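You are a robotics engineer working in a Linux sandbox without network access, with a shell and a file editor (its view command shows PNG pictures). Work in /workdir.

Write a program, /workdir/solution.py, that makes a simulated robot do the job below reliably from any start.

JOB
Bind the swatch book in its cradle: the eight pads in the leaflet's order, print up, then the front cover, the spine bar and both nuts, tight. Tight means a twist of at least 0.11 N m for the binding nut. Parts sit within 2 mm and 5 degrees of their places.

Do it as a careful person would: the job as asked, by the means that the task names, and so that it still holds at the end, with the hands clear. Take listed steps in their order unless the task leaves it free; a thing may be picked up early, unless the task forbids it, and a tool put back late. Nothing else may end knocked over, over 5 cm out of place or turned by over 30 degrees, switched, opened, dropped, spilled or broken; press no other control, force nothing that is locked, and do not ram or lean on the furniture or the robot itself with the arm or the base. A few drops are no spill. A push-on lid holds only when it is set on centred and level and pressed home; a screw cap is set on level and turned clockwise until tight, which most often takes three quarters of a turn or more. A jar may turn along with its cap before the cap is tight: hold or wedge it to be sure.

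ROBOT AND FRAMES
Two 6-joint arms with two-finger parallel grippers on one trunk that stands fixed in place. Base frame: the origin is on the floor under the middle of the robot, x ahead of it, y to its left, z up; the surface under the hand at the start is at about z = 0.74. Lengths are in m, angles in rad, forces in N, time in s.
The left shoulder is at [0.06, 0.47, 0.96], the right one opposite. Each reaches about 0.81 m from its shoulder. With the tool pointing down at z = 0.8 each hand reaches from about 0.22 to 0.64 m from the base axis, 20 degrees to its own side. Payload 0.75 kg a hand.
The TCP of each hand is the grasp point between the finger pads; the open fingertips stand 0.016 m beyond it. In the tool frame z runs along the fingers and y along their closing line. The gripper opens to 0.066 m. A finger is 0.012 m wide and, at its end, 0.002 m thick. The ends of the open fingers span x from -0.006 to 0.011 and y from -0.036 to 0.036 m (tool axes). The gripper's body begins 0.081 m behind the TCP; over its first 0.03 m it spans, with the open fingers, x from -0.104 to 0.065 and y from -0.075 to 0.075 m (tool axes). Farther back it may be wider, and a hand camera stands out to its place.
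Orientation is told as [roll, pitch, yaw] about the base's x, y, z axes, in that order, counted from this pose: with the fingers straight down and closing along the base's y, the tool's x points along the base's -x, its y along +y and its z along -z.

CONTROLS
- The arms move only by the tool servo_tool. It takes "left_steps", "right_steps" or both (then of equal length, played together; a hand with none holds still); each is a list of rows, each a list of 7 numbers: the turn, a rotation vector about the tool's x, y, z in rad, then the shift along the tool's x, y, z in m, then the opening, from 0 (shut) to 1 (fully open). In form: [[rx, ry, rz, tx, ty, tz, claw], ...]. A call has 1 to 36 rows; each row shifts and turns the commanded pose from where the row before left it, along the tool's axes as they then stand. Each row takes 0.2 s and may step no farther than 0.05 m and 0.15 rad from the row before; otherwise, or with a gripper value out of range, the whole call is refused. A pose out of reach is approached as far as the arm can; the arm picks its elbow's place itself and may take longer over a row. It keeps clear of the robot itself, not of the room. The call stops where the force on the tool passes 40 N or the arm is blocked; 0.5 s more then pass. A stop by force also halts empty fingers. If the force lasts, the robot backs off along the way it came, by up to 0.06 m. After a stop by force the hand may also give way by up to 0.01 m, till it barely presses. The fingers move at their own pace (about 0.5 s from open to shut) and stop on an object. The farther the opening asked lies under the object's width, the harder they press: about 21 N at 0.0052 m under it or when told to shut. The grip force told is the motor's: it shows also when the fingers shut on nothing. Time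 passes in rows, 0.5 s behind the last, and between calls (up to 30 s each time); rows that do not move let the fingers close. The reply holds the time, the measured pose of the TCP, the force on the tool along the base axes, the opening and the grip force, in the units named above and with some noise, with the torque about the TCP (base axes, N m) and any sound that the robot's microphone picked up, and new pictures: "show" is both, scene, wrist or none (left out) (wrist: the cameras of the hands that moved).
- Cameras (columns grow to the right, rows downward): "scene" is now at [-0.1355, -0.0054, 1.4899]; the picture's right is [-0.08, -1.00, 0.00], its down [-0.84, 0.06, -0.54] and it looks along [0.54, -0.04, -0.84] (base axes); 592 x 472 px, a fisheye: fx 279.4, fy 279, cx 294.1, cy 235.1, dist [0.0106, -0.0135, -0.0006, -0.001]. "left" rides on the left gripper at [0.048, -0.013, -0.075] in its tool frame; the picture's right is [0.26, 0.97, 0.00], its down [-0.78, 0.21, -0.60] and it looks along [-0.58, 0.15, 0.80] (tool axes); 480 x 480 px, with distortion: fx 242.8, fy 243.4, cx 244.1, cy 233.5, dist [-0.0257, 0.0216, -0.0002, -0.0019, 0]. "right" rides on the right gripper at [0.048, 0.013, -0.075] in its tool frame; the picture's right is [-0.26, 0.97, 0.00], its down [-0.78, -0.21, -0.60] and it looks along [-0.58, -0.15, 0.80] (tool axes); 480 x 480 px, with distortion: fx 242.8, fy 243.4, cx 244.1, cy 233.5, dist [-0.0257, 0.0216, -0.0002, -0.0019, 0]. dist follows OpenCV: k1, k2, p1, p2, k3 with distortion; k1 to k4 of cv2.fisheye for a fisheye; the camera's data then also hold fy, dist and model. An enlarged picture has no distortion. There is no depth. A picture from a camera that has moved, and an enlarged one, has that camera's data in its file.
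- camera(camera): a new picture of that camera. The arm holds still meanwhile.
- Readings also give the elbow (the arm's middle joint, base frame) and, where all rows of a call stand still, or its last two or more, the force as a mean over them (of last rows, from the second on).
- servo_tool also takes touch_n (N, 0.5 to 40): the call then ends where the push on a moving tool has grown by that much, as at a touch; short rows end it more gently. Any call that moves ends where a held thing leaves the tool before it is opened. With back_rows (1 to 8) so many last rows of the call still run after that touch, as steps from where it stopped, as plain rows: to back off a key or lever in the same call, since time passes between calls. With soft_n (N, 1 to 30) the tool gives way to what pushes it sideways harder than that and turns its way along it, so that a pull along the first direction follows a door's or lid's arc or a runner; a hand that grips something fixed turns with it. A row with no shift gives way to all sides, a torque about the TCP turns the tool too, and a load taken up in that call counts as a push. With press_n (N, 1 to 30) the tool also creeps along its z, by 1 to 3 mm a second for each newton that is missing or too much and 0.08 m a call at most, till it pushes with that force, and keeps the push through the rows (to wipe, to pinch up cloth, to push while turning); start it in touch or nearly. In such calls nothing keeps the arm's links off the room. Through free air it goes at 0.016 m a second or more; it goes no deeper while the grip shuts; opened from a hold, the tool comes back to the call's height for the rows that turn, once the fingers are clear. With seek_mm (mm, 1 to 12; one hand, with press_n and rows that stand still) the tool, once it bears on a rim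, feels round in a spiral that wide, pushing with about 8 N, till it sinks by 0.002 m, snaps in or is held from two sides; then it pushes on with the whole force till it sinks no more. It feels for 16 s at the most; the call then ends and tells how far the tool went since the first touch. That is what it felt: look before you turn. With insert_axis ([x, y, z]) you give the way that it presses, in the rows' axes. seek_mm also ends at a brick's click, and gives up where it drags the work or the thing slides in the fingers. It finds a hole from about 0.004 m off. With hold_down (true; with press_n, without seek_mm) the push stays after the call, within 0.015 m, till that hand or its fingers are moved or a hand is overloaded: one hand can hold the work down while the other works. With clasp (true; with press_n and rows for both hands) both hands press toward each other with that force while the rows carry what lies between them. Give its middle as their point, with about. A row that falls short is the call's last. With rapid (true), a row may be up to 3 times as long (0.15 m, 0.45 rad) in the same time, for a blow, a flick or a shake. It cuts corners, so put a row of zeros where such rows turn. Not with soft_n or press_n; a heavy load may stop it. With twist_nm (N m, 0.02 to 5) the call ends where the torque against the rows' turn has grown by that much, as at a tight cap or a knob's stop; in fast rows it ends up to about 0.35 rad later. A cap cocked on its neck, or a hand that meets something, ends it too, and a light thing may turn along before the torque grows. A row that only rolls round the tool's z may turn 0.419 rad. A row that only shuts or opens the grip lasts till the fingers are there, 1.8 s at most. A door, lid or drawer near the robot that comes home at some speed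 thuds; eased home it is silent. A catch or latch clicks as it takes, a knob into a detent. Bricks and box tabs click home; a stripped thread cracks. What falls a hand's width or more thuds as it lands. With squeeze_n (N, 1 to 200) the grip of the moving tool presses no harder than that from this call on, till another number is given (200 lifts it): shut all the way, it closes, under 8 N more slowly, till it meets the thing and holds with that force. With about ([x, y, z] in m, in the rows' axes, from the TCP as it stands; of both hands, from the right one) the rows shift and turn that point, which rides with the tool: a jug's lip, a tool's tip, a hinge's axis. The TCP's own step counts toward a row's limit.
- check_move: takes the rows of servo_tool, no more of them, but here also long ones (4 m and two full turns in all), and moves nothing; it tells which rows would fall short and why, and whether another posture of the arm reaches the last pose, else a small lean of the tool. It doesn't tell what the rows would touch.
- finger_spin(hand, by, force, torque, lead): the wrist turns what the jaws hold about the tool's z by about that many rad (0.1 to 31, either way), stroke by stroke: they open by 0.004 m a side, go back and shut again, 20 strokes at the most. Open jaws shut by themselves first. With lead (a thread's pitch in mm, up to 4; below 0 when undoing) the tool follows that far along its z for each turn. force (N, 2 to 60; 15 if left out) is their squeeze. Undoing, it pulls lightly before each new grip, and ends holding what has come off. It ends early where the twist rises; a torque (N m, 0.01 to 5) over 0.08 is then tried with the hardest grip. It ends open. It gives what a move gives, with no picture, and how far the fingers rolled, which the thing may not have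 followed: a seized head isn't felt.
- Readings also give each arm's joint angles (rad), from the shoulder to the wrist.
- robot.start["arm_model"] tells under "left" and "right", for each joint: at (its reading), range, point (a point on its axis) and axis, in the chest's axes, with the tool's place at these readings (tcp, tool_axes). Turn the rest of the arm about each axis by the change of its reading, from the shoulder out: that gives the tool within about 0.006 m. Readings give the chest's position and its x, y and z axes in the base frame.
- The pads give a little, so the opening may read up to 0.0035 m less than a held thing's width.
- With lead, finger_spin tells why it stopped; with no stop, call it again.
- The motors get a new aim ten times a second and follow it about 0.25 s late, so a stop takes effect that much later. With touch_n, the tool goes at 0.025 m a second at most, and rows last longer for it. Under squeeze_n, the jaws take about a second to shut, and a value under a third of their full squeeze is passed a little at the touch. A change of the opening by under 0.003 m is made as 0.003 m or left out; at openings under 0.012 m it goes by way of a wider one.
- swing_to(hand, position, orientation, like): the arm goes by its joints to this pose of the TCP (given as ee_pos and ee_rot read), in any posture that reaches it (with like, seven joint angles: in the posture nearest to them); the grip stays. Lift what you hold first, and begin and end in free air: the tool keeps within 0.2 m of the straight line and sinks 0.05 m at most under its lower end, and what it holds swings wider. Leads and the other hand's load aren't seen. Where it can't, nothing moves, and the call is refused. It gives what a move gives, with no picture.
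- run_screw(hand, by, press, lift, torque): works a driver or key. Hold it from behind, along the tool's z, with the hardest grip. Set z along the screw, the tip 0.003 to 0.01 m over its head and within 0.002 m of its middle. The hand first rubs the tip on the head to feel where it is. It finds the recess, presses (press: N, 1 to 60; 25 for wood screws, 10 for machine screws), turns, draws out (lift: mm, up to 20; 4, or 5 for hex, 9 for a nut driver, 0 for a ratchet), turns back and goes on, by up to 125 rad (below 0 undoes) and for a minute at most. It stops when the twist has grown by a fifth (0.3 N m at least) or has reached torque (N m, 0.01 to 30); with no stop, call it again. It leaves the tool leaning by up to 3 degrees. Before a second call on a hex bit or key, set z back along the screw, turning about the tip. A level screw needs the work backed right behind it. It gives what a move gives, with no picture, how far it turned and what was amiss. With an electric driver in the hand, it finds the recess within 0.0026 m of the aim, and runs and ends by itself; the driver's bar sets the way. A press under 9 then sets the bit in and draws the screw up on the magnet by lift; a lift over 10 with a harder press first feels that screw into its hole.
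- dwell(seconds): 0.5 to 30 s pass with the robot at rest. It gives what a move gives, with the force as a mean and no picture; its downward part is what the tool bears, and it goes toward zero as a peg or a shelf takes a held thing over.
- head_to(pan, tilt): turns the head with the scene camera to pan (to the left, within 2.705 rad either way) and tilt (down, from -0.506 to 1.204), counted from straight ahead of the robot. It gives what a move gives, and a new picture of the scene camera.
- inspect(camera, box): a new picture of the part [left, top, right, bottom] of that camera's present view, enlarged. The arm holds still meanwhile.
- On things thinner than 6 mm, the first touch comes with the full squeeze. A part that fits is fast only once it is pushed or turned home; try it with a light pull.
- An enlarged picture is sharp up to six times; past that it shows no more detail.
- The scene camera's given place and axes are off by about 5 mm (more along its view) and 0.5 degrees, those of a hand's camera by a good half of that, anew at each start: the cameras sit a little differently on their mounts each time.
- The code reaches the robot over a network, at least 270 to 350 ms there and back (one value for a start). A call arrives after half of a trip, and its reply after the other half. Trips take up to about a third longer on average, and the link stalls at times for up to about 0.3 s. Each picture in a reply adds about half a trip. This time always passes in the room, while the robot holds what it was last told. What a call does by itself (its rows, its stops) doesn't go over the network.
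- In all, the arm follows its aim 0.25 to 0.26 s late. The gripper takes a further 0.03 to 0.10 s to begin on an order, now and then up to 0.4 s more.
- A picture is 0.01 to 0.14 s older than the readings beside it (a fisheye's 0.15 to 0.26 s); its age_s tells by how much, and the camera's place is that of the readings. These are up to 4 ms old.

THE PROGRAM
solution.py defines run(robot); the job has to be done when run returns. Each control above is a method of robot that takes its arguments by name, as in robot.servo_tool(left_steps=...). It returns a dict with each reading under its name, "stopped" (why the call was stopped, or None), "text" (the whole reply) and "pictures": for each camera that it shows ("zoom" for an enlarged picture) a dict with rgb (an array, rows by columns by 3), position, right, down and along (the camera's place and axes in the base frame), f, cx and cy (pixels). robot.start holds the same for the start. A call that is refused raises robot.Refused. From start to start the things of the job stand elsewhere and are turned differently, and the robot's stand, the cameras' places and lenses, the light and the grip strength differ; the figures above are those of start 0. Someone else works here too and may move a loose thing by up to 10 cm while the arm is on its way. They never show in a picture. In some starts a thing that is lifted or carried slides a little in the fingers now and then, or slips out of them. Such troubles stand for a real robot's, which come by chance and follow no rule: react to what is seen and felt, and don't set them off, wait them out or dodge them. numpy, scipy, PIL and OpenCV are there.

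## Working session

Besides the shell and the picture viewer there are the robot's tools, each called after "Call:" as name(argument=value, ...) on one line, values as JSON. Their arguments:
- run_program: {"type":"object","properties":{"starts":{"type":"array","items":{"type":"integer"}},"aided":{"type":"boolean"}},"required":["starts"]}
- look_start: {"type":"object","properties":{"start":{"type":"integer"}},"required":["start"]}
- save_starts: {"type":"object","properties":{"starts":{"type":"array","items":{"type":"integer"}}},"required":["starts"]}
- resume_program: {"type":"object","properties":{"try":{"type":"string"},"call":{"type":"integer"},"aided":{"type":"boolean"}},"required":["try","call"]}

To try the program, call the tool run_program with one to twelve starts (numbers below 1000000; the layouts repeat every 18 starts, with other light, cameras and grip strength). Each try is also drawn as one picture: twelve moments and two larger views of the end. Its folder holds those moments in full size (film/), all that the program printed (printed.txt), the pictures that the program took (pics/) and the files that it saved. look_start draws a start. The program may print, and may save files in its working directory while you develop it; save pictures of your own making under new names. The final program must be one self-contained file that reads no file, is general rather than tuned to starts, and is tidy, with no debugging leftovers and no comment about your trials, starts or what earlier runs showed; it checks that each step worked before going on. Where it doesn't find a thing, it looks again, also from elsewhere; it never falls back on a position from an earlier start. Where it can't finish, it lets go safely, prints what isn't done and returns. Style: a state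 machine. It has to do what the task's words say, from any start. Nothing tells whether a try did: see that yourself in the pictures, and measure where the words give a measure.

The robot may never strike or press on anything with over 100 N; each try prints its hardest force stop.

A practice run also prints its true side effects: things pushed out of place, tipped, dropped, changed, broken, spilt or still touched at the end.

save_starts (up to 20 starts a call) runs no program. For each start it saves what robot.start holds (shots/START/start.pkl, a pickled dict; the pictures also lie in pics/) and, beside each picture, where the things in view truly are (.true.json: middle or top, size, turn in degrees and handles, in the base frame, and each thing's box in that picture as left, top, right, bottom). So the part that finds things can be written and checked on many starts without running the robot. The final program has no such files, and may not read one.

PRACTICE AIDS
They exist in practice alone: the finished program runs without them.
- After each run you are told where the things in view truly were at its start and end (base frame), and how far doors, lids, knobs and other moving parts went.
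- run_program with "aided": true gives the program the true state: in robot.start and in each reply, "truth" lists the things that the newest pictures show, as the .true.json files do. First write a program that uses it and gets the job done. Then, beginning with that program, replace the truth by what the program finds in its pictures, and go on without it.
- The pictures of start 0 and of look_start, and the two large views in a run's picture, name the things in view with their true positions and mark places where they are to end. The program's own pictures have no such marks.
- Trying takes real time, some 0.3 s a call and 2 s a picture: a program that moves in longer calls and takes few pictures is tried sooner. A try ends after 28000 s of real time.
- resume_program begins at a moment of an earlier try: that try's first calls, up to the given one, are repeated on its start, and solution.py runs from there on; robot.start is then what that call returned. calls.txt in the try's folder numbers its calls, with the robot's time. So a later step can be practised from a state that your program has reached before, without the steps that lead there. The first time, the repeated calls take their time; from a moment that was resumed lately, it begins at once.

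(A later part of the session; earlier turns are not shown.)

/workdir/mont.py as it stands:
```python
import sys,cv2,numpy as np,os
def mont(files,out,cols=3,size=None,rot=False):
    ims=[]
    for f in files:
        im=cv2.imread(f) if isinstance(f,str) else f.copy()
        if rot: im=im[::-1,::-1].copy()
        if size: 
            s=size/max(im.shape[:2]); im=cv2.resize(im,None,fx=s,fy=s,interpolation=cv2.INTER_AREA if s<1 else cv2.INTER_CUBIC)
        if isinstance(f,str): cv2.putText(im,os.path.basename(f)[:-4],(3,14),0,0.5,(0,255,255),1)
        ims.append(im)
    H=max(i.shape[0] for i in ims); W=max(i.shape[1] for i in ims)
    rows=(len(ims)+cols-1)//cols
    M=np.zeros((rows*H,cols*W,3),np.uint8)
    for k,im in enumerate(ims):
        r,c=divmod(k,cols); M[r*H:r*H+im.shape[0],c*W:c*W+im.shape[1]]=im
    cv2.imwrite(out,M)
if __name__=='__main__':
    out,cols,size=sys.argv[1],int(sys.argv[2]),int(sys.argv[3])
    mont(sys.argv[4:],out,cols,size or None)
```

Call:
run_program(starts=[11,9,16,3], aided=true)

```text
start 11: the program ran to its end; ended at 489 s after 204 calls; force stops 0; side effects: none; picture: runs/032_start11/film.png
truly, at the start (base frame, m): purple swatch pad middle [0.594, -0.266, 0.76], turned -82.0 degrees; blue swatch pad middle [0.492, 0.187, 0.76], turned -114.0 degrees; green swatch pad middle [0.645, 0.118, 0.76], turned -114.0 degrees; yellow swatch pad middle [0.427, -0.288, 0.76], turned -82.0 degrees; orange swatch pad middle [0.415, 0.221, 0.76], turned -114.0 degrees; red swatch pad middle [0.677, -0.255, 0.76], turned -82.0 degrees; pink swatch pad middle [0.569, 0.153, 0.76], turned -114.0 degrees; white swatch pad middle [0.51, -0.277, 0.76], turned -82.0 degrees; front cover middle [0.437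, -0.061, 0.759], turned -111.0 degrees; spine bar middle [0.517, -0.091, 0.759], turned -111.0 degrees; binding nut middle [0.565, -0.443, 0.746], turned 104.0 degrees; binding nut middle [0.673, -0.383, 0.746], turned -9.0 degrees; pad rest middle [0.552, -0.272, 0.749], turned -82.0 degrees; pad rest middle [0.53, 0.17, 0.749], turned -114.0 degrees; cover rest middle [0.475, -0.075, 0.749], turned -111.0 degrees; back cover middle [0.618, -0.06, 0.791], turned -90.0 degrees
truly, at the end (base frame, m): purple swatch pad middle [0.619, -0.06, 0.767], turned -90.0 degrees; blue swatch pad middle [0.618, -0.061, 0.772], turned -90.0 degrees; green swatch pad middle [0.643, 0.12, 0.76], turned -114.0 degrees; yellow swatch pad middle [0.427, -0.288, 0.76], turned -82.0 degrees; orange swatch pad middle [0.413, 0.222, 0.76], turned -114.0 degrees; red swatch pad middle [0.677, -0.255, 0.76], turned -82.0 degrees; pink swatch pad middle [0.566, 0.154, 0.76], turned -114.0 degrees; white swatch pad middle [0.51, -0.277, 0.76], turned -82.0 degrees; front cover middle [0.437, -0.061, 0.759], turned -111.0 degrees; spine bar middle [0.517, -0.091, 0.759], turned -111.0 degrees; binding nut middle [0.565, -0.443, 0.746], turned 104.0 degrees; binding nut middle [0.673, -0.383, 0.746], turned -9.0 degrees; pad rest middle [0.552, -0.272, 0.749], turned -82.0 degrees; yellow t-shirt middle [0.608, 0.608, 0.753], its own corners (two of the hem, then the upper outer ends) [[0.402, 0.742, 0.742], [0.541, 0.443, 0.744], [0.635, 0.483, 0.741], [0.746, 0.828, 0.742]], the middle of its top edge [0.736, 0.537, 0.742], 58% lying open; pad rest middle [0.528, 0.171, 0.749], turned -114.0 degrees
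In draw_rest: the rest's rail isn't in the fingers
In draw_rest: the rest's rail isn't in the fingers
In draw_rest: the rest's rail isn't in the fingers
In draw_rest: the rest's rail isn't in the fingers
In draw_rest: the rest's rail isn't in the fingers
In draw_rest: the rest's rail isn't in the fingers
Not done: green, yellow, orange, red, pink, white, cover, bar, first nut, second nut

start 9: the program ran to its end; ended at 968 s after 451 calls; force stops 0; side effects: swatch back tipped; swatch nut1 on the floor; picture: runs/032_start9/film.png
truly, at the start (base frame, m): purple swatch pad middle [0.49, -0.215, 0.76], turned -98.0 degrees; blue swatch pad middle [0.416, 0.187, 0.76], turned -89.0 degrees; green swatch pad middle [0.584, 0.191, 0.76], turned -89.0 degrees; yellow swatch pad middle [0.324, -0.19, 0.76], turned -98.0 degrees; orange swatch pad middle [0.332, 0.185, 0.76], turned -89.0 degrees; red swatch pad middle [0.573, -0.227, 0.76], turned -98.0 degrees; pink swatch pad middle [0.5, 0.189, 0.76], turned -89.0 degrees; white swatch pad middle [0.407, -0.203, 0.76], turned -98.0 degrees; front cover middle [0.314, 0.007, 0.759], turned -105.0 degrees; spine bar middle [0.397, -0.015, 0.759], turned -105.0 degrees; binding nut middle [0.387, -0.334, 0.746], turned 117.0 degrees; binding nut middle [0.503, -0.373, 0.746], turned 95.0 degrees; cover rest middle [0.353, -0.003, 0.749], turned -105.0 degrees; pad rest middle [0.458, 0.188, 0.749], turned -89.0 degrees; back cover middle [0.518, -0.01, 0.791], turned -90.0 degrees; pad rest middle [0.449, -0.209, 0.749], turned -98.0 degrees
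truly, at the end (base frame, m): purple swatch pad middle [0.459, -0.287, 0.774], turned -22.0 degrees; blue swatch pad middle [0.457, -0.292, 0.775], turned -22.0 degrees; green swatch pad middle [0.455, -0.298, 0.777], turned -22.0 degrees; yellow swatch pad middle [0.452, -0.303, 0.778], turned -22.0 degrees; orange swatch pad middle [0.45, -0.307, 0.778], turned -22.0 degrees; red swatch pad middle [0.448, -0.312, 0.779], turned -22.0 degrees; pink swatch pad middle [0.446, -0.32, 0.782], turned -22.0 degrees; white swatch pad middle [0.444, -0.324, 0.783], turned -22.0 degrees; front cover middle [0.443, -0.328, 0.783], turned -22.0 degrees; spine bar middle [0.446, -0.326, 0.798], turned -22.0 degrees; binding nut middle [0.396, -0.314, 0.806], turned 152.0 degrees; pad rest middle [0.377, -0.34, 0.749], turned -140.0 degrees; back cover middle [0.45, -0.307, 0.779], turned -22.0 degrees; yellow t-shirt middle [0.508, 0.658, 0.753], its own corners (two of the hem, then the upper outer ends) [[0.302, 0.792, 0.742], [0.441, 0.493, 0.744], [0.535, 0.533, 0.741], [0.646, 0.878, 0.742]], the middle of its top edge [0.636, 0.587, 0.742], 58% lying open; pad rest middle [0.458, 0.188, 0.749], turned -89.0 degrees
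In pick: the first nut isn't where it was
In set_nut: the nut doesn't go on the post
In recover: the right arm met something
In survey: not found: nut
In survey: not found: nut
In survey: not found: nut
Not done: first nut, second nut

start 16: the program ran to its end; ended at 2190 s after 808 calls; force stops 0; side effects: none; picture: runs/032_start16/film.png
truly, at the start (base frame, m): purple swatch pad middle [0.554, -0.133, 0.76], turned -93.0 degrees; blue swatch pad middle [0.448, 0.33, 0.76], turned -85.0 degrees; green swatch pad middle [0.615, 0.345, 0.76], turned -85.0 degrees; yellow swatch pad middle [0.386, -0.125, 0.76], turned -93.0 degrees; orange swatch pad middle [0.364, 0.323, 0.76], turned -85.0 degrees; red swatch pad middle [0.637, -0.137, 0.76], turned -93.0 degrees; pink swatch pad middle [0.532, 0.337, 0.76], turned -85.0 degrees; white swatch pad middle [0.47, -0.129, 0.76], turned -93.0 degrees; front cover middle [0.397, 0.055, 0.759], turned -57.0 degrees; spine bar middle [0.468, 0.101, 0.759], turned -57.0 degrees; binding nut middle [0.446, -0.282, 0.746], turned -138.0 degrees; binding nut middle [0.644, -0.261, 0.746], turned 53.0 degrees; pad rest middle [0.512, -0.131, 0.749], turned -93.0 degrees; cover rest middle [0.43, 0.077, 0.749], turned -57.0 degrees; back cover middle [0.568, 0.09, 0.791], turned -90.0 degrees; pad rest middle [0.49, 0.334, 0.749], turned -85.0 degrees
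truly, at the end (base frame, m): green swatch pad middle [0.567, 0.091, 0.777], turned -90.0 degrees; front cover middle [0.568, 0.09, 0.806], turned -90.0 degrees; spine bar middle [0.584, 0.09, 0.809], turned -90.0 degrees; binding nut middle [0.584, 0.04, 0.817], turned 167.0 degrees; pad rest middle [0.512, -0.131, 0.749], turned -93.0 degrees
In pick: the first nut isn't where it was
In pick: the second nut isn't where it was
The book is bound.

start 3: the program ran to its end; ended at 910 s after 404 calls; force stops 0; side effects: none; picture: runs/032_start3/film.png
truly, at the start (base frame, m): purple swatch pad middle [0.573, -0.142, 0.76], turned -84.0 degrees; blue swatch pad middle [0.506, 0.298, 0.76], turned -67.0 degrees; green swatch pad middle [0.661, 0.362, 0.76], turned -67.0 degrees; yellow swatch pad middle [0.406, -0.161, 0.76], turned -84.0 degrees; orange swatch pad middle [0.429, 0.265, 0.76], turned -67.0 degrees; red swatch pad middle [0.656, -0.133, 0.76], turned -84.0 degrees; pink swatch pad middle [0.584, 0.33, 0.76], turned -67.0 degrees; white swatch pad middle [0.489, -0.152, 0.76], turned -84.0 degrees; front cover middle [0.42, 0.072, 0.759], turned -79.0 degrees; spine bar middle [0.504, 0.088, 0.759], turned -79.0 degrees; cover rest middle [0.46, 0.08, 0.749], turned -79.0 degrees
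truly, at the end (base frame, m): purple swatch pad middle [0.618, 0.09, 0.767], turned -90.0 degrees; blue swatch pad middle [0.617, 0.09, 0.772], turned -90.0 degrees; green swatch pad middle [0.617, 0.09, 0.777], turned -90.0 degrees; yellow swatch pad middle [0.618, 0.09, 0.782], turned -90.0 degrees; orange swatch pad middle [0.618, 0.09, 0.787], turned -90.0 degrees; red swatch pad middle [0.65, -0.135, 0.76], turned -84.0 degrees; pink swatch pad middle [0.584, 0.33, 0.76], turned -67.0 degrees; white swatch pad middle [0.483, -0.153, 0.76], turned -84.0 degrees; front cover middle [0.42, 0.072, 0.759], turned -79.0 degrees; spine bar middle [0.504, 0.088, 0.759], turned -79.0 degrees; binding nut middle [0.534, -0.265, 0.746], turned 121.0 degrees; binding nut middle [0.654, -0.258, 0.746], turned -145.0 degrees; pad rest middle [0.545, 0.314, 0.749], turned -67.0 degrees; pad rest middle [0.524, -0.149, 0.749], turned -84.0 degrees
In thread: the orange doesn't go on the posts
In draw_rest: the rest's rail isn't in the fingers
In draw_rest: the rest's rail isn't in the fingers
In draw_rest: the rest's rail isn't in the fingers
In draw_rest: the rest's rail isn't in the fingers
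In draw_rest: the rest's rail isn't in the fingers
In draw_rest: the rest's rail isn't in the fingers
Not done: red, pink, white, cover, bar, first nut, second nut
```

```bash
cd /workdir; grep -v -E "  hover|  sink|  grasp" runs/032_start9/log.txt | cut -c1-260 | sed -n '/thread \[.bar/,$p' | head -70
```

```text
 341 == thread ['bar'] t=749 real=918
 343 held left [-0.1   0.12  0.93  1.51  3.27  0.86] 0.9286  None
 348 held left [ -0.5   -0.03  -0.47 -12.92 -46.13   5.14] 0.9286  None
 351 released 5.429 2.41
 355 book left [ 0.08 -0.39 -1.14  0.14 -0.18  3.48 -0.14  0.36 -0.4  -0.27 -1.67 -3.01] 1 0 1
 355 == survey ['first nut'] t=769 real=1006
 359 survey [] {'back': [0.514, -0.011, 0.763]} [array([ 366.69, -325.74,  775.75]), array([ 478.73, -363.77,  775.74])]
 359 == choose_nut ['first nut'] t=775 real=1020
 359 nut plan 0.8002 right True [42. 70. 55.]
 361 book right [-0.24  1.78  1.98  0.04 -0.29 -8.29 -0.26 -0.16  1.25 -0.18  2.47  6.54] 1 0.25 0.9
 361 == pick ['first nut'] t=789 real=1032
 363 above right [ -3.   -11.32  -0.    -0.     0.     0.  ] 0.1528 * [131.09 128.71 120.27]
 363 TROUBLE the first nut isn't where it was
 364 == recover ['first nut'] t=797 real=1040
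 366 == survey ['first nut'] t=802 real=1043
 370 survey [] {'back': [0.516, -0.011, 0.765]} [array([ 382.77, -336.26,  751.87]), array([ 468.68, -357.87,  787.75])]
 370 == choose_nut ['first nut'] t=805 real=1056
 370 nut plan 0.9989 right True [42. 70. 50.]
 370 == pick ['first nut'] t=805 real=1057
 372 above right [ 0.5   1.9   0.01  0.03 -0.03 -0.  ] 1  [238.72 242.08 214.61]
 374 down right [ 0.79 -1.17  0.07  0.09 -0.2  -0.  ] 1  None
 377 at grasp [ 0.52 -0.04 -0.4  -4.92  3.07 -6.89]
 378 width 0.0192
 380 held right [-0.12 -1.09  0.    0.53 -1.12 -0.  ] 1  None
 380 == set_nut ['first nut'] t=830 real=1079
 382 held right [-0.09  0.    0.01  0.03 -0.21 -0.  ] 0.9762  None
 383 post right [ 0.17 -0.52 -0.02 -0.08 -0.02  6.32  0.   -0.01  0.39] 1 0
 385 held right [ 0.01 -0.    0.02  0.11 -0.23 -0.  ] 1  None
 386 post right [ 0.06 -0.3  -0.14 -0.   -0.18  0.83  0.32 -0.08  0.06] 1 0.8
 397 nut depth [-2.43 -1.18  2.04]
 401 held right [-0.46 -0.04  0.03 -0.17 -9.94 -0.  ] 0.8571 * None
 402 post right [-1.71 -1.27  0.05 -0.05  0.07 -0.07 -0.03 -0.02 -0.  ] 0.7273 0
 404 held right [ 0.25  0.03  0.04  0.04 -0.25 -0.  ] 0.8333 * None
 405 post right [ 1.94 -2.91 -0.15 -0.12 -0.15  3.11  0.03 -0.05  0.19] 0.7692 0
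 405 TROUBLE the nut doesn't go on the post
 406 == recover ['first nut'] t=876 real=1224
 408 STOPPED servo_tool stopped in row 33 (right hand): the held thing left the tool; the commanded pose is now the measured one
 408 SOUND heard: thud, thud
 408 TROUBLE the right arm met something
 409 == recover ['first nut'] t=887 real=1302
 411 == survey ['first nut'] t=891 real=1305
 415 survey ['nut'] {'back': [0.515, -0.011, 0.764]} []
 419 survey ['nut'] {'back': [0.515, -0.011, 0.764]} []
 423 survey ['nut'] {'back': [0.515, -0.011, 0.764]} []
 424 TROUBLE not found: nut
 425 == recover ['first nut'] t=919 real=1351
 425 == survey ['first nut'] t=919 real=1351
 428 survey ['nut'] {'back': [0.515, -0.011, 0.764]} []
 432 survey ['nut'] {'back': [0.515, -0.011, 0.764]} []
 436 survey ['nut'] {'back': [0.515, -0.011, 0.764]} []
 437 TROUBLE not found: nut
 438 == recover ['first nut'] t=943 real=1391
 438 == survey ['first nut'] t=943 real=1391
 441 survey ['nut'] {'back': [0.515, -0.011, 0.764]} []
 445 survey ['nut'] {'back': [0.515, -0.011, 0.764]} []
 449 survey ['nut'] {'back': [0.515, -0.011, 0.764]} []
 450 TROUBLE not found: nut
 451 == give_up ['first nut'] t=967 real=1431
```

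```bash
cd /workdir && grep -v -E "  hover|  grasp|survey \[\] \{" runs/032_start11/log.txt | cut -c1-200 | sed -n '/draw_rest/,$p' | head -24; ls runs/032_start11/dev | grep -E "rail|trouble" | head -4
```

```text
 122 == draw_rest ['green'] t=294 real=361
 127   sink [513.33 212.29 756.85] 0.7947
 128   sink [513.28 211.88 752.64] 0.5241
 129   sink [513.49 211.8  752.05] 1.128
 130   sink [513.48 211.87 751.06] 1.345
 132 rail True 0.0318
 132 TROUBLE the rest's rail isn't in the fingers
 133 == recover ['green'] t=322 real=388
 135 == survey ['green'] t=327 real=393
 139 == choose_plate ['green'] t=331 real=405
 139 == draw_rest ['green'] t=331 real=405
 142   sink [510.77 212.53 754.06] 0
 143   sink [510.67 212.67 752.37] 0.298
 144   sink [510.88 212.53 751.24] 0.3686
 146 rail True 0.0318
 146 TROUBLE the rest's rail isn't in the fingers
 147 == recover ['green'] t=354 real=427
 149 == survey ['green'] t=359 real=432
 153 == choose_plate ['green'] t=363 real=444
 153 == draw_rest ['green'] t=363 real=445
 156   sink [511.59 211.85 754.22] 0
 157   sink [510.59 212.04 751.27] 0
 159 rail True 0.0318
 159 TROUBLE the rest's rail isn't in the fingers
0131_024_rail.jpg
0133_025_trouble.jpg
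0145_027_rail.jpg
0147_028_trouble.jpg
```

View /workdir/runs/032_start9/film.png

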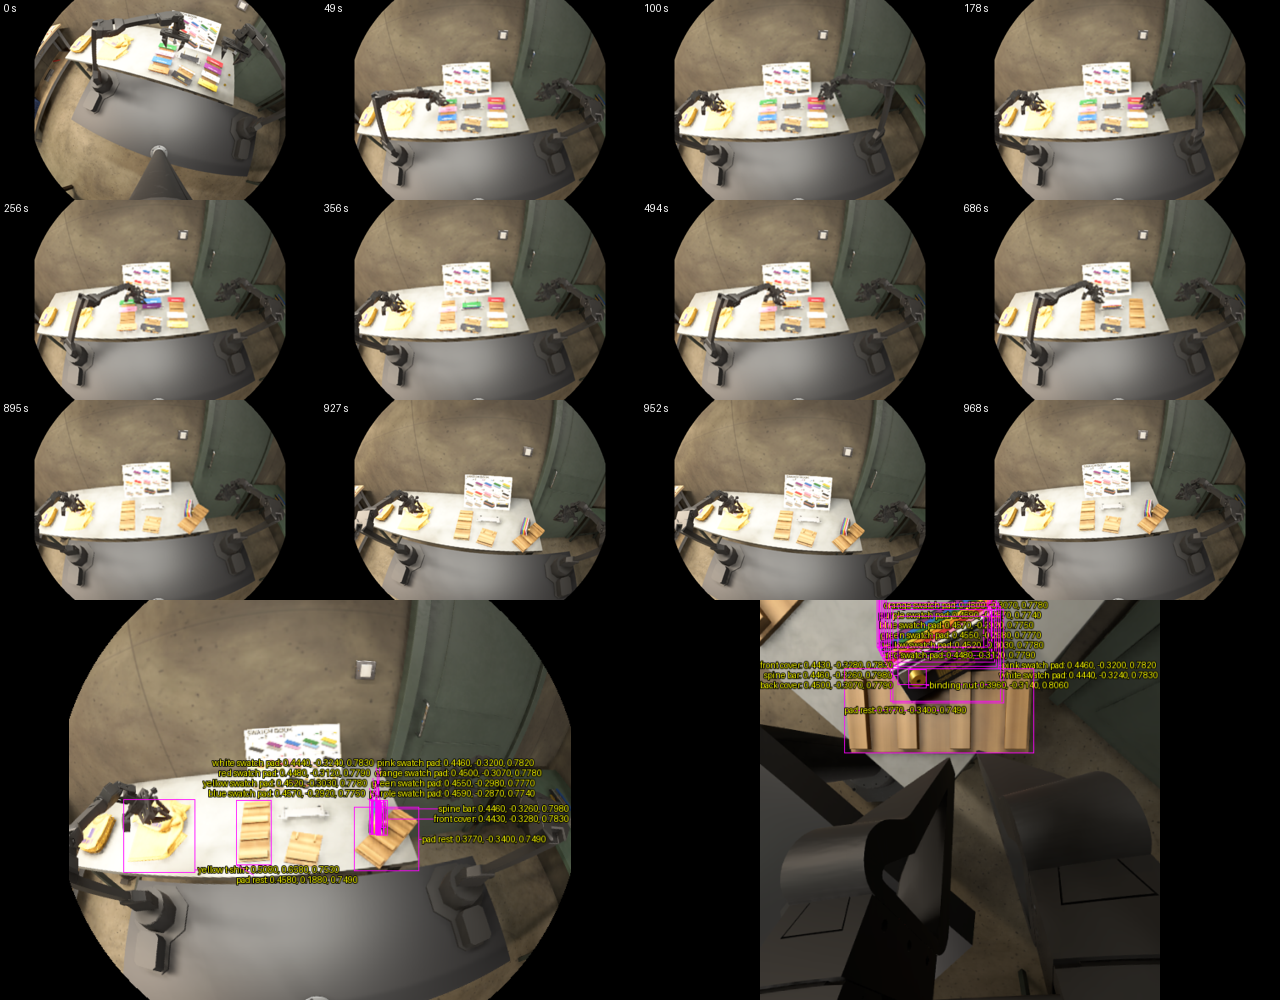

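```bash
cd /workdir && sed -n '/^ 386 post/,/^ 401/p' runs/032_start9/log.txt; ls runs/032_start9/dev | tail -22 | tr '\n' ' '; python3 mont.py tmp/m.jpg 3 520 $(ls runs/032_start9/dev/03{83,86,9}*_{post,hover,sunk}.jpg runs/032_start9/dev/040[12]*.jpg 2>/dev/null); echo; tail -1 runs/032_start16/log.txt; tail -1 runs/032_start3/log.txt; tail -1 runs/032_start11/log.txt; ls -la --time-style=full-iso runs/032_start16/solution.py runs/032_start16/log.txt runs/032_start3/solution.py runs/032_start3/log.txt
```

```text
 386 post right [ 0.06 -0.3  -0.14 -0.   -0.18  0.83  0.32 -0.08  0.06] 1 0.8
 388   hover [-3.26 -1.14 -4.57  1.02  9.53 -5.4 ]
 389   hover [ 0.36 -1.29 -0.66  0.08 10.33 -6.27]
 390   hover [-0.59  1.15  0.42 -0.02 10.25 -3.16]
 391   hover [-0.39  0.73  0.26  0.99 10.49 -2.92]
 392   hover [ 0.08 -0.3  -0.21  0.84 10.06 -5.12]
 394   sink [531.76  39.08 818.08] 0
 395   sink [531.96  39.52 816.88] 1.807
 396   sink [532.78  39.68 816.66] 4.584
 397   sink [534.14  40.09 816.44] 7.288
 397 nut depth [-2.43 -1.18  2.04]
 401 held right [-0.46 -0.04  0.03 -0.17 -9.94 -0.  ] 0.8571 * None
0404_109_held.jpg 0405_110_post.jpg 0406.ckpt 0406_111_trouble.jpg 0409.ckpt 0409_112_trouble.jpg 0411.ckpt 0415_113_plan.jpg 0419_114_plan.jpg 0423_115_plan.jpg 0425.ckpt 0425_116_trouble.jpg 0428_117_plan.jpg 0432_118_plan.jpg 0436_119_plan.jpg 0438.ckpt 0438_120_trouble.jpg 0441_121_plan.jpg 0445_122_plan.jpg 0449_123_plan.jpg 0451.ckpt 0451_124_trouble.jpg 
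 805 == finish [] t=2178 real=6603
 401 == give_up ['red'] t=902 real=1225
 201 == give_up ['green'] t=480 real=577
-rw-r--r-- 1 agent agent 48404 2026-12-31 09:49:55.252993514 +0000 runs/032_start16/log.txt
-rw-r--r-- 1 agent agent 86403 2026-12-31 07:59:50.784939123 +0000 runs/032_start16/solution.py
-rw-r--r-- 1 agent agent 21279 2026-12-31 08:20:16.623897922 +0000 runs/032_start3/log.txt
-rw-r--r-- 1 agent agent 86403 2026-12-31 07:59:50.547332839 +0000 runs/032_start3/solution.py
```

View /workdir/tmp/m.jpg

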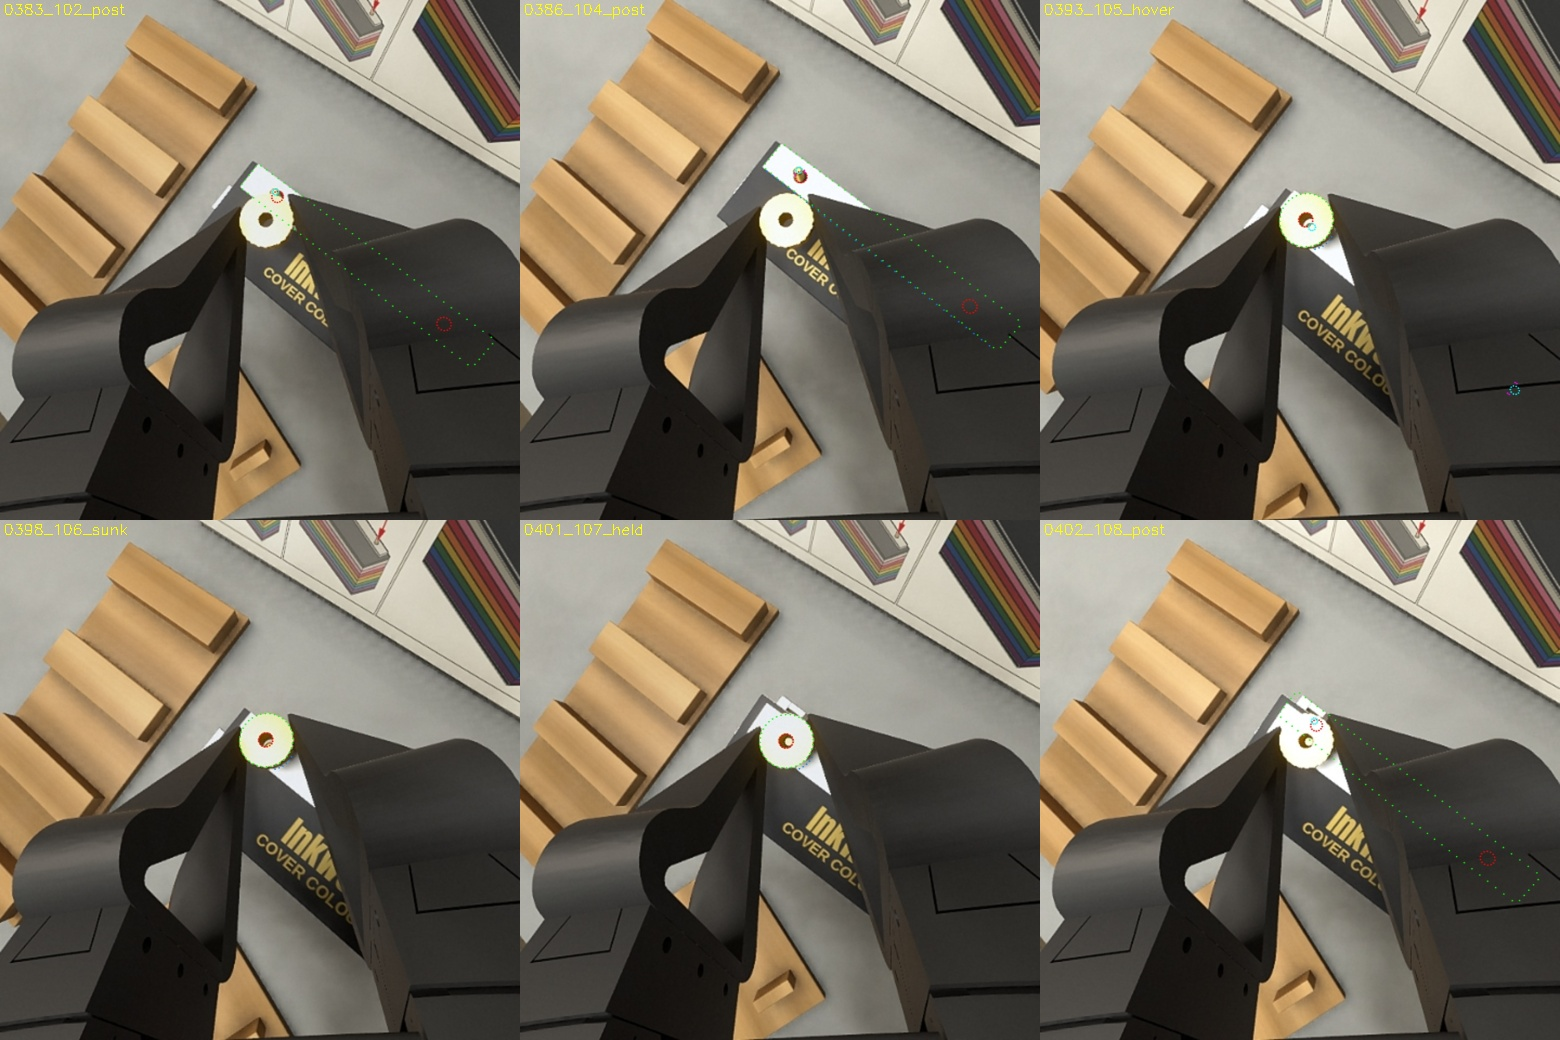

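```bash
cd /workdir && grep -v -E "  hover|  sink|  grasp|practise|  stroke" runs/032_start16/log.txt | cut -c1-220 | sed -n '/survey \[.first/,$p' | grep -v -E "== (recover|survey|choose|pick)|width|above|down" | head -70
```

```text
 378 survey [] {'back': [0.566, 0.096, 0.765]} [array([ 620.78, -250.38,  771.55]), array([ 423.98, -268.95,  775.58])]
 378 nut plan 12.01 right False [33. 70. 75.]
 380 TROUBLE the first nut isn't where it was
 387 survey [] {'back': [0.566, 0.096, 0.765]} [array([ 640.87, -256.98,  751.69]), array([ 415.  , -264.44,  787.6 ])]
 387 nut plan 12.01 right False [33. 65. 75.]
 394 at grasp [-0.44  0.19 -1.    7.91 -0.13  2.99]
 397 held right [ 0.39 -1.67 -0.08 -0.1   0.33  0.  ] 0.975  None
 397 == relay_nut ['first nut'] t=827 real=1082
 405 nut plan 0.06291 left True [ 33. -85. -70.]
 413 at grasp [-0.82  1.34  0.58  8.83 -1.33  4.04]
 416 held left [-0.09 -0.91 -0.06  0.03  0.3   0.  ] 1  None
 416 == set_nut ['first nut'] t=874 real=1136
 418 held left [ 0.   -0.05 -0.04  0.08  0.21  0.  ] 0.8625  None
 419 post left [ 0.52 -1.02 -0.26 -0.44 -0.22  0.96  0.2  -0.28  0.06] 1 0.9
 429 nut depth [-1.81 -0.17  3.74]
 432 == screw ['first nut'] t=902 real=1202
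 432 stroke plan left 0.0004083 [ 33.  10. -22.]
 437 nut left [ 1.95  0.04 -0.05  0.36  0.2   0.  ] 0.9861  None
 439 nut left [ 1.74 -0.68 -0.04  0.31  0.56  0.  ] 1  None
 441 nut left [ 0.28  0.04 -0.04  0.15  0.21  0.  ] 1  None
 443 nut left [ 0.34  0.11 -0.03  0.21  0.49  0.  ] 1  None
 464    truth [('spine', [0.585, 0.09, 0.809], -91.0, 1), ('bindi', [0.585, 0.14, 0.821], -177.0, 1), ('back ', [0.569, 0.09, 0.791], -90.0, 1)]
 481    truth [('spine', [0.585, 0.089, 0.809], -90.0, 1), ('bindi', [0.585, 0.14, 0.82], -67.0, 1), ('back ', [0.569, 0.09, 0.791], -90.0, 1)]
 498    truth [('spine', [0.585, 0.09, 0.809], -90.0, 1), ('bindi', [0.585, 0.14, 0.82], 54.0, 1), ('back ', [0.569, 0.09, 0.791], -90.0, 1)]
 515    truth [('spine', [0.585, 0.091, 0.809], -90.0, 0), ('bindi', [0.585, 0.14, 0.819], 172.0, 0), ('back ', [0.569, 0.09, 0.791], -90.0, 0)]
 532    truth [('spine', [0.584, 0.089, 0.809], -90.0, 1), ('bindi', [0.585, 0.14, 0.819], -81.0, 1), ('back ', [0.569, 0.09, 0.791], -90.0, 1)]
 549    truth [('spine', [0.585, 0.089, 0.809], -90.0, 1), ('bindi', [0.586, 0.14, 0.818], 29.0, 1), ('back ', [0.569, 0.09, 0.791], -90.0, 1)]
 566    truth [('spine', [0.584, 0.089, 0.809], -90.0, 1), ('bindi', [0.585, 0.14, 0.818], 137.0, 1), ('back ', [0.569, 0.09, 0.791], -90.0, 1)]
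 583    truth [('spine', [0.585, 0.09, 0.809], -90.0, 1), ('bindi', [0.585, 0.14, 0.817], -116.0, 1), ('back ', [0.569, 0.09, 0.791], -90.0, 1)]
 599 nut plan 4.297 right True [45. 70. 50.]
 604 TROUBLE the second nut isn't where it was
 611 survey [] {'back': [0.565, 0.096, 0.765]} [array([ 441.77, -277.52,  751.81])]
 611 nut plan 5.659 right True [45. 70. 50.]
 619 at grasp [-0.4  -0.07 -0.26  8.41  7.91 -5.73]
 622 held right [ 0.1  -0.91 -0.05  0.03  0.7  -0.  ] 1  None
 622 == set_nut ['second nut'] t=1530 real=3660
 624 held right [-0.02  0.   -0.03 -0.11  0.8   0.  ] 0.975  None
 625 post right [ 0.64  0.18  0.35 -0.3   0.41 -3.16  0.06 -0.44 -0.19] 1 0.9
 636 nut depth [-1.51 -0.05  3.98]
 639 == screw ['second nut'] t=1562 real=3746
 639 stroke plan left 1.762 [ 40.  -4. -36.]
 645 nut left [ 2.08  0.82 -0.12  1.71  1.4   0.  ] 1  None
 647 nut left [ 1.93  0.14 -0.04  0.84  1.75  0.  ] 1  None
 649 nut left [ 0.16  0.11 -0.14  3.49  1.83 -0.  ] 0.9375  None
 651 nut left [ 0.26 -0.01 -0.07  1.43  2.17 -0.  ] 1  None
 672    truth [('spine', [0.584, 0.091, 0.809], -90.0, 0), ('bindi', [0.584, 0.04, 0.821], -50.0, 0), ('bindi', [0.584, 0.14, 0.817], 47.0, 0), ('back ', [0.568, 0.09, 0.79], -90.0, 0)]
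 689    truth [('spine', [0.584, 0.09, 0.809], -90.0, 0), ('bindi', [0.584, 0.04, 0.82], 54.0, 0), ('bindi', [0.584, 0.14, 0.817], 47.0, 0), ('back ', [0.568, 0.09, 0.79], -90.0, 0)]
 706    truth [('spine', [0.584, 0.09, 0.809], -90.0, 0), ('bindi', [0.584, 0.04, 0.82], 164.0, 0), ('bindi', [0.584, 0.14, 0.817], 48.0, 0), ('back ', [0.568, 0.09, 0.79], -90.0, 0)]
 723    truth [('spine', [0.584, 0.091, 0.809], -90.0, 0), ('bindi', [0.585, 0.04, 0.819], -94.0, 0), ('bindi', [0.585, 0.14, 0.817], 48.0, 0), ('back ', [0.569, 0.09, 0.791], -90.0, 0)]
 740    truth [('spine', [0.584, 0.09, 0.809], -90.0, 1), ('bindi', [0.584, 0.04, 0.819], 9.0, 0), ('bindi', [0.585, 0.14, 0.817], 48.0, 1), ('back ', [0.568, 0.09, 0.791], -90.0, 0)]
 757    truth [('spine', [0.584, 0.09, 0.809], -90.0, 0), ('bindi', [0.584, 0.04, 0.818], 118.0, 0), ('bindi', [0.584, 0.14, 0.817], 48.0, 0), ('back ', [0.568, 0.09, 0.79], -90.0, 0)]
 774    truth [('spine', [0.584, 0.09, 0.809], -90.0, 0), ('bindi', [0.584, 0.04, 0.817], -142.0, 0), ('bindi', [0.584, 0.14, 0.817], 48.0, 0), ('back ', [0.568, 0.09, 0.79], -90.0, 0)]
 791    truth [('spine', [0.584, 0.09, 0.809], -90.0, 0), ('bindi', [0.584, 0.04, 0.817], -41.0, 0), ('bindi', [0.584, 0.14, 0.817], 48.0, 0), ('back ', [0.568, 0.09, 0.79], -90.0, 0)]
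 805 == finish [] t=2178 real=6603
```

```bash
cd /workdir && sed -n '/== choose_plate \[.orange/,/TROUBLE/p' runs/032_start3/log.txt | cut -c1-150 | head -75; grep -h -E "released|^ *[0-9]+ book" runs/032_start3/log.txt runs/032_start11/log.txt | cut -c1-160
```

```text
 185 == choose_plate ['orange'] t=409 real=530
 185   grasp left 3 7.444 (0.058, 35, 6)
 185   grasp left 1 0.8289 (0.05, 30, 0)
 185   grasp right 2 inf None
 185   grasp right 3 inf None
 185   grasp right 1 inf None
 185   grasp left 2 6.652 (0.05, 43, 6)
 185 == pick ['orange'] t=409 real=530
 187 above left [-0.46 -1.01  0.98 -0.9  -3.6  -0.52] 0.875  [254.39 183.06  94.87]
 188   hover [-0.38  1.09  0.36 10.85 -0.67  9.58]
 189 down left [-0.   -0.25 -0.41  1.62  0.77  1.18] 1  None
 190   sink [413.17 318.38 759.29] 0.2855
 191   sink [412.74 318.7  756.34] 0
 191 at grasp [  0.17   0.24   0.12 -12.9    8.81   2.88]
 192 width 0.0516
 194 held left [-0.13  1.44  0.5  -4.22 -1.7   3.79] 1  None
 194 == thread ['orange'] t=428 real=550
 196 held left [ 0.07 -0.06  0.04  5.64 -0.63  0.33] 1  None
 197   hover [-4.26  2.16 -5.29  8.71 16.05 -2.11]
 198   hover [ 1.57 -0.29  0.62 -0.35 -0.94 -0.95]
 199   hover [-0.6   0.12 -0.46 -0.51  0.33 -1.39]
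 201   sink [639.38  88.98 817.9 ] 0.1042
 202   sink [639.22  89.39 814.88] 0
 203 held left [ -0.08  -0.03   2.04 -11.39 -35.72  -2.66] 1  None
 205 held left [-0.01 -0.12  0.37  7.74 -7.74 -0.97] 1  None
 206   hover [ -8.28  -0.35 -26.96   8.02  39.55  -4.11]
 207   hover [ 0.49  0.44 -1.4   4.38 -1.31  4.74]
 208   hover [ 1.35  0.95 -0.38  3.68 -3.21  5.69]
 209   hover [ 0.97 -0.56  3.   -1.66 -0.36 -1.44]
 210   hover [-0.59 -0.11 -1.86 -0.31  2.69 -2.09]
 212   sink [640.07  89.14 820.34] 1.148
 213   sink [640.13  88.91 816.89] 1.201
 214   sink [640.39  88.69 815.49] 1.007
 215 held left [ -0.12  -0.1    1.46  -6.04 -29.47  -1.53] 1  None
 217 held left [  0.06  -0.13   2.1   -5.19 -35.63  -3.27] 1  None
 218   hover [ -7.88   0.93 -28.2    7.8   41.2    0.06]
 219   hover [ 1.26 -0.18  0.26  1.63  0.64  8.4 ]
 220   hover [ 1.56 -1.38  2.64 -0.5  -4.64 -2.65]
 221   hover [-0.75  0.62 -0.6   0.52  0.93 -1.46]
 222   hover [-0.67 -0.42  0.63 -0.28 -3.29 -4.33]
 223   hover [ 1.25 -0.85  3.1  -1.83 -8.62 -2.16]
 224   hover [ 0.99  0.1   0.91 -2.93 -6.87 -2.15]
 225   hover [-1.28  1.02 -2.81 -0.26 -1.97 -0.53]
 226   hover [-1.43 -0.08 -1.78 -0.28  0.41 -1.28]
 227   hover [-0.42 -0.91 -0.26 -0.65 -1.53 -2.77]
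 228   hover [ 1.25  0.41 -0.31  0.14 -2.89  0.78]
 229   hover [ 0.1   0.24 -1.69  0.19 -1.32 -0.71]
 231   sink [639.02  88.88 818.94] 0
 232   sink [638.94  89.04 817.33] 0.9119
 233   sink [639.31  89.16 814.04] 0
 234 held left [ -0.32  -0.34   3.14  -7.79 -58.18  -7.67] 0.9591  None
 236 held left [ -0.03  -0.27   1.84   5.41 -30.7   -4.13] 1  None
 237   hover [ -8.93   1.19 -27.66   7.94  42.03  -0.57]
 238   hover [ 0.17 -1.28 -1.6   2.37  1.05  1.53]
 239   hover [ 0.29 -0.53  0.83  1.79  0.54  1.89]
 241   sink [639.44  90.05 818.25] 1.065
 242   sink [640.28  89.73 818.18] 3.04
 243   sink [642.33  89.51 818.16] 5.013
 245 held left [ -0.16  -0.18   0.66  17.88 -13.5   -0.35] 1  None
 246   hover [ -5.49   2.07 -22.92   5.84  33.99  -3.9 ]
 247   hover [ 1.07 -1.28  2.78 -1.54 -9.09  1.99]
 248   hover [-0.4   0.72 -1.57  1.18 -2.05  2.77]
 249   hover [ 0.08  0.18  0.69  0.65 -5.13  2.96]
 251   sink [640.02  89.07 819.54] 2.313
 252   sink [640.68  88.55 817.73] 3.444
 253   sink [640.17  88.59 813.77] 1.162
 254 held left [ -0.16  -0.1    2.57  -7.1  -46.87  -3.62] 1  None
 255 TROUBLE the orange doesn't go on the posts
 271 == choose_plate ['orange'] t=603 real=839
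 271   grasp left 3 7.444 (0.058, 35, 6)
 271   grasp left 1 0.8264 (0.05, 30, 0)
 271   grasp right 2 inf None
 271   grasp right 3 inf None
 271   grasp right 1 inf None
 271   grasp left 2 6.652 (0.05, 43, 6)
  49 book left [-0.42  0.1   1.58 -1.55 -1.19 -3.66  0.   -0.    0.    0.   -0.   -0.  ] 0.9595 0.8776 1
  91 released 8.483 10.94
  95 book left [ 0.01  0.19 -0.32  2.18  0.94  1.31 -0.69  0.54 -0.11  1.33 -4.43 -1.87] 0.9561 0.6111 1
 119 released 4.175 5.634
 123 book left [ 0.04 -0.59  0.42 -0.39  0.12 -4.74 -0.53 -0.89 -0.42 18.76 -8.64  1.83] 0.9205 0.8571 1
 149 released 6.514 6.274
 153 book left [-0.21 -0.18 -0.2  -0.08  0.55 -5.5  -0.36 -0.45 -0.4  15.44 -3.29  4.22] 0.9767 0 1
 181 released 5.282 5.026
 185 book left [-0.16 -0.23 -0.29  0.84 -1.28 -1.39  0.    0.02  0.02 13.06 -4.58 -0.82] 1 0 1
 320 released 6.449 5.883
 324 book left [ 0.35  1.36 -0.81  0.11 -2.99 12.83  0.54  0.2   0.14  0.9  -6.19  1.14] 1 0 1
  51 book right [ 0.79  1.91  0.46  3.7  -1.81  2.97  0.    0.   -0.    0.   -0.    0.  ] 0.9189 0.98 1
  75 released 13.66 13.45
  79 book right [ 0.63 -0.87 -1.04  1.76 -0.35  0.92  0.38  0.53 -0.29  6.31  2.14 -0.86] 0.9298 0.96 1
 118 released 5.442 5.699
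 122 book right [ 0.02  0.34 -1.4   1.11 -0.92  1.19  0.07 -0.14  0.07  4.75 -5.07  1.65] 0.9561 0.9706 1
```

```bash
cd /workdir && sed -n '/^ 432 stroke plan/,/^ 460/p' runs/032_start16/log.txt | cut -c1-150; grep -E "  stroke" runs/032_start16/log.txt | awk '{printf "%s ", $(NF-1)} END {print ""}'; grep -E "  stroke" runs/032_start16/log.txt | tail -4; grep -c "practise 1" runs/032_start16/log.txt
```

```text
 432 stroke plan left 0.0004083 [ 33.  10. -22.]
 436   practise 1 0.018 [3.03 1.38 7.97] [2.12 0.96 3.5 ] 0.07194
 437 nut left [ 1.95  0.04 -0.05  0.36  0.2   0.  ] 0.9861  None
 438   practise 0 0.018 [-0.45  0.78 -0.44] [-0.31  0.54 -0.31] -0.1767
 439 nut left [ 1.74 -0.68 -0.04  0.31  0.56  0.  ] 1  None
 440   practise 1 0.009 [ 0.65 -0.07  5.33] [2.58 0.91 7.  ] 0.07755
 441 nut left [ 0.28  0.04 -0.04  0.15  0.21  0.  ] 1  None
 442   practise 0 0.009 [ 0.44 -0.27  0.26] [-0.    0.36 -0.12] -0.1298
 443 nut left [ 0.34  0.11 -0.03  0.21  0.49  0.  ] 1  None
 444   practise 1 0.004 [0.78 0.36 1.99] [3.12 1.16 8.39] 0.06578
 445   practise 0 0.004 [-0.01 -0.06 -0.59] [-0.01  0.31 -0.54] -0.1327
 446   practise 1 0.001 [ 0.54 -0.21 -0.47] [3.5  1.01 8.06] 0.03334
 447   practise 0 0.001 [ 0.12 -0.54  0.16] [ 0.07 -0.06 -0.43] -0.1264
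 448   practise 0 0 [-0.55  0.93 -0.45] [-0.15  0.31 -0.61] -0.1721
 449   stroke 0 [-1.01 -0.66 -0.84] [ 8.  -6.4 -1.9] [0.26 0.07 0.06] 0.07081 0.0177
 450   practise 0 0 [-0.83  0.18 -0.18] [-0.48  0.39 -0.68] -0.1338
 451   stroke 1 [-0.66  0.59 -0.97] [ 8.9 -7.4 -3.2] [0.12 0.07 0.04] 0.06754 0.0186
 452   practise 0 0 [-0.19  0.1   0.25] [-0.56  0.43 -0.58] -0.1662
 453   stroke 2 [-0.03  0.36 -0.81] [ 9.  -6.7 -2.8] [0.15 0.08 0.07] 0.09449 0.0189
 454   practise 0 0 [-0.03  0.24 -0.22] [-0.57  0.52 -0.67] -0.2014
 455   stroke 3 [-0.32  0.17 -0.88] [ 8.5 -5.7 -2.7] [0.23 0.09 0.07] 0.08574 0.0177
 456   practise 0 0 [0.08 0.34 0.51] [-0.54  0.66 -0.46] -0.1444
 457   stroke 4 [ 0.39  0.03 -0.46] [ 8.5 -6.4 -2.8] [0.18 0.06 0.  ] 0.02353 0.0184
 458   practise 0 0 [0.4  0.27 0.33] [-0.38  0.77 -0.33] -0.1405
 459   stroke 5 [-0.15 -0.   -0.26] [ 9.  -6.9 -3.2] [0.15 0.05 0.08] 0.1024 0.0189
 460   practise 0 0 [ 0.62 -0.26  0.04] [-0.13  0.66 -0.32] -0.1585
0.07081 0.06754 0.09449 0.08574 0.02353 0.1024 0.09947 0.06338 0.06922 0.08696 0.03834 0.08707 0.0438 0.07483 0.1018 0.08723 0.07266 0.0804 0.09295 0.08076 0.0622 0.09251 0.07479 0.08913 0.08891 0.08189 0.06556 0.07507 0.03387 0.08069 0.05212 0.04387 0.0396 0.05265 0.0704 0.07425 0.09133 0.05197 0.06573 0.04075 0.1091 0.06957 0.04022 0.118 0.07361 0.05763 0.04153 0.0909 0.05484 0.1129 0.05584 0.1057 0.08855 0.06284 0.05921 0.08037 0.04324 0.08216 0.04141 0.08574 0.08154 0.05044 0.04714 0.06512 0.05436 0.0809 0.07875 0.1106 0.1904 0.2592 0.3773 0.01911 0.03547 0.0314 0.04289 0.02976 0.03447 0.08217 0.04668 0.06283 0.07304 0.03291 0.0226 0.03715 0.04709 0.005386 0.08581 0.02916 0.03415 0.04656 0.03164 0.03686 0.04205 0.04862 0.03487 0.02844 0.0197 0.05373 0.03237 0.007544 0.03192 0.02103 0.05392 0.02044 0.02513 0.04246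 0.04385 0.01764 0.03348 0.07694 0.04884 -0.01522 0.01104 0.01719 0.04605 0.0447 0.0175 0.02138 0.02645 0.01493 0.02082 0.0143 0.01813 0.02465 0.04965 0.07516 0.03037 0.04352 0.05597 0.07025 0.06195 0.03859 0.04351 0.01261 0.0614 0.07754 0.02403 0.05938 0.008224 0.3 0.2954 
 797   stroke 66 [ 0.1   1.03 -0.22] [10.6 -9.5 -3.3] [0.28 0.08 0.04] 0.05938 0.0186
 799   stroke 67 [ 0.14  0.97 -0.94] [ 8.3 -7.8 -4. ] [ 0.13 -0.01 -0.01] 0.008224 0.0182
 801   stroke 68 [-0.01  1.08 -1.06] [ 6.8 -7.1 -4.2] [ 0.06 -0.31  0.28] 0.3 0.0177
 803   stroke 69 [-0.08  1.48 -0.99] [10.  -9.3 -3. ] [0.27 0.12 0.27] 0.2954 0.0177
8
```

```bash
cd /workdir && D=runs/032_start3/dev; python3 mont.py tmp/m.jpg 2 760 $D/0185_*book.jpg $D/0324_*book.jpg $D/0200_*hover.jpg $D/0203_*held.jpg; sed -n '/^ 271 == pick/,/^ 324/p' runs/032_start3/log.txt | grep -E "held|sink" | cut -c1-100 | head -24
```

```text
 277   sink [648.24 415.49 757.06] 0
 278   sink [648.71 415.64 755.82] 0.2422
 279   sink [648.22 415.32 754.08] 0
 282 held left [ 0.15  0.31  0.37 -4.2  -8.12 -9.47] 0.9821  None
 284 held left [ 0.07  0.   -0.03  4.45 -1.82  0.68] 1  None
 299   sink [639.43  89.27 818.26] 0
 300   sink [639.02  89.15 816.13] 0
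 301   sink [638.97  89.02 814.71] 0
 302 held left [ -0.16  -0.02   2.28 -15.2  -44.87  -2.68] 1  None
 304 held left [ 0.06 -0.07  0.22  5.88 -2.31 -0.77] 1  None
 311   sink [639.89  89.   820.31] 1.324
 312   sink [640.09  88.92 817.69] 2.19
 313   sink [640.1   88.86 815.65] 1.794
 314 held left [ -0.11  -0.06   0.84   4.33 -19.63  -0.31] 0.9864  None
 315   sink [640.14  89.25 808.78] 0.2283
 316   sink [639.29  89.56 798.15] 0
 317   sink [639.92  89.39 795.6 ] 2.309
 318   sink [639.49  89.4  792.09] 1.862
 319   sink [639.71  89.12 792.04] 3.018
 320   sink [639.72  88.96 791.78] 3.959
```

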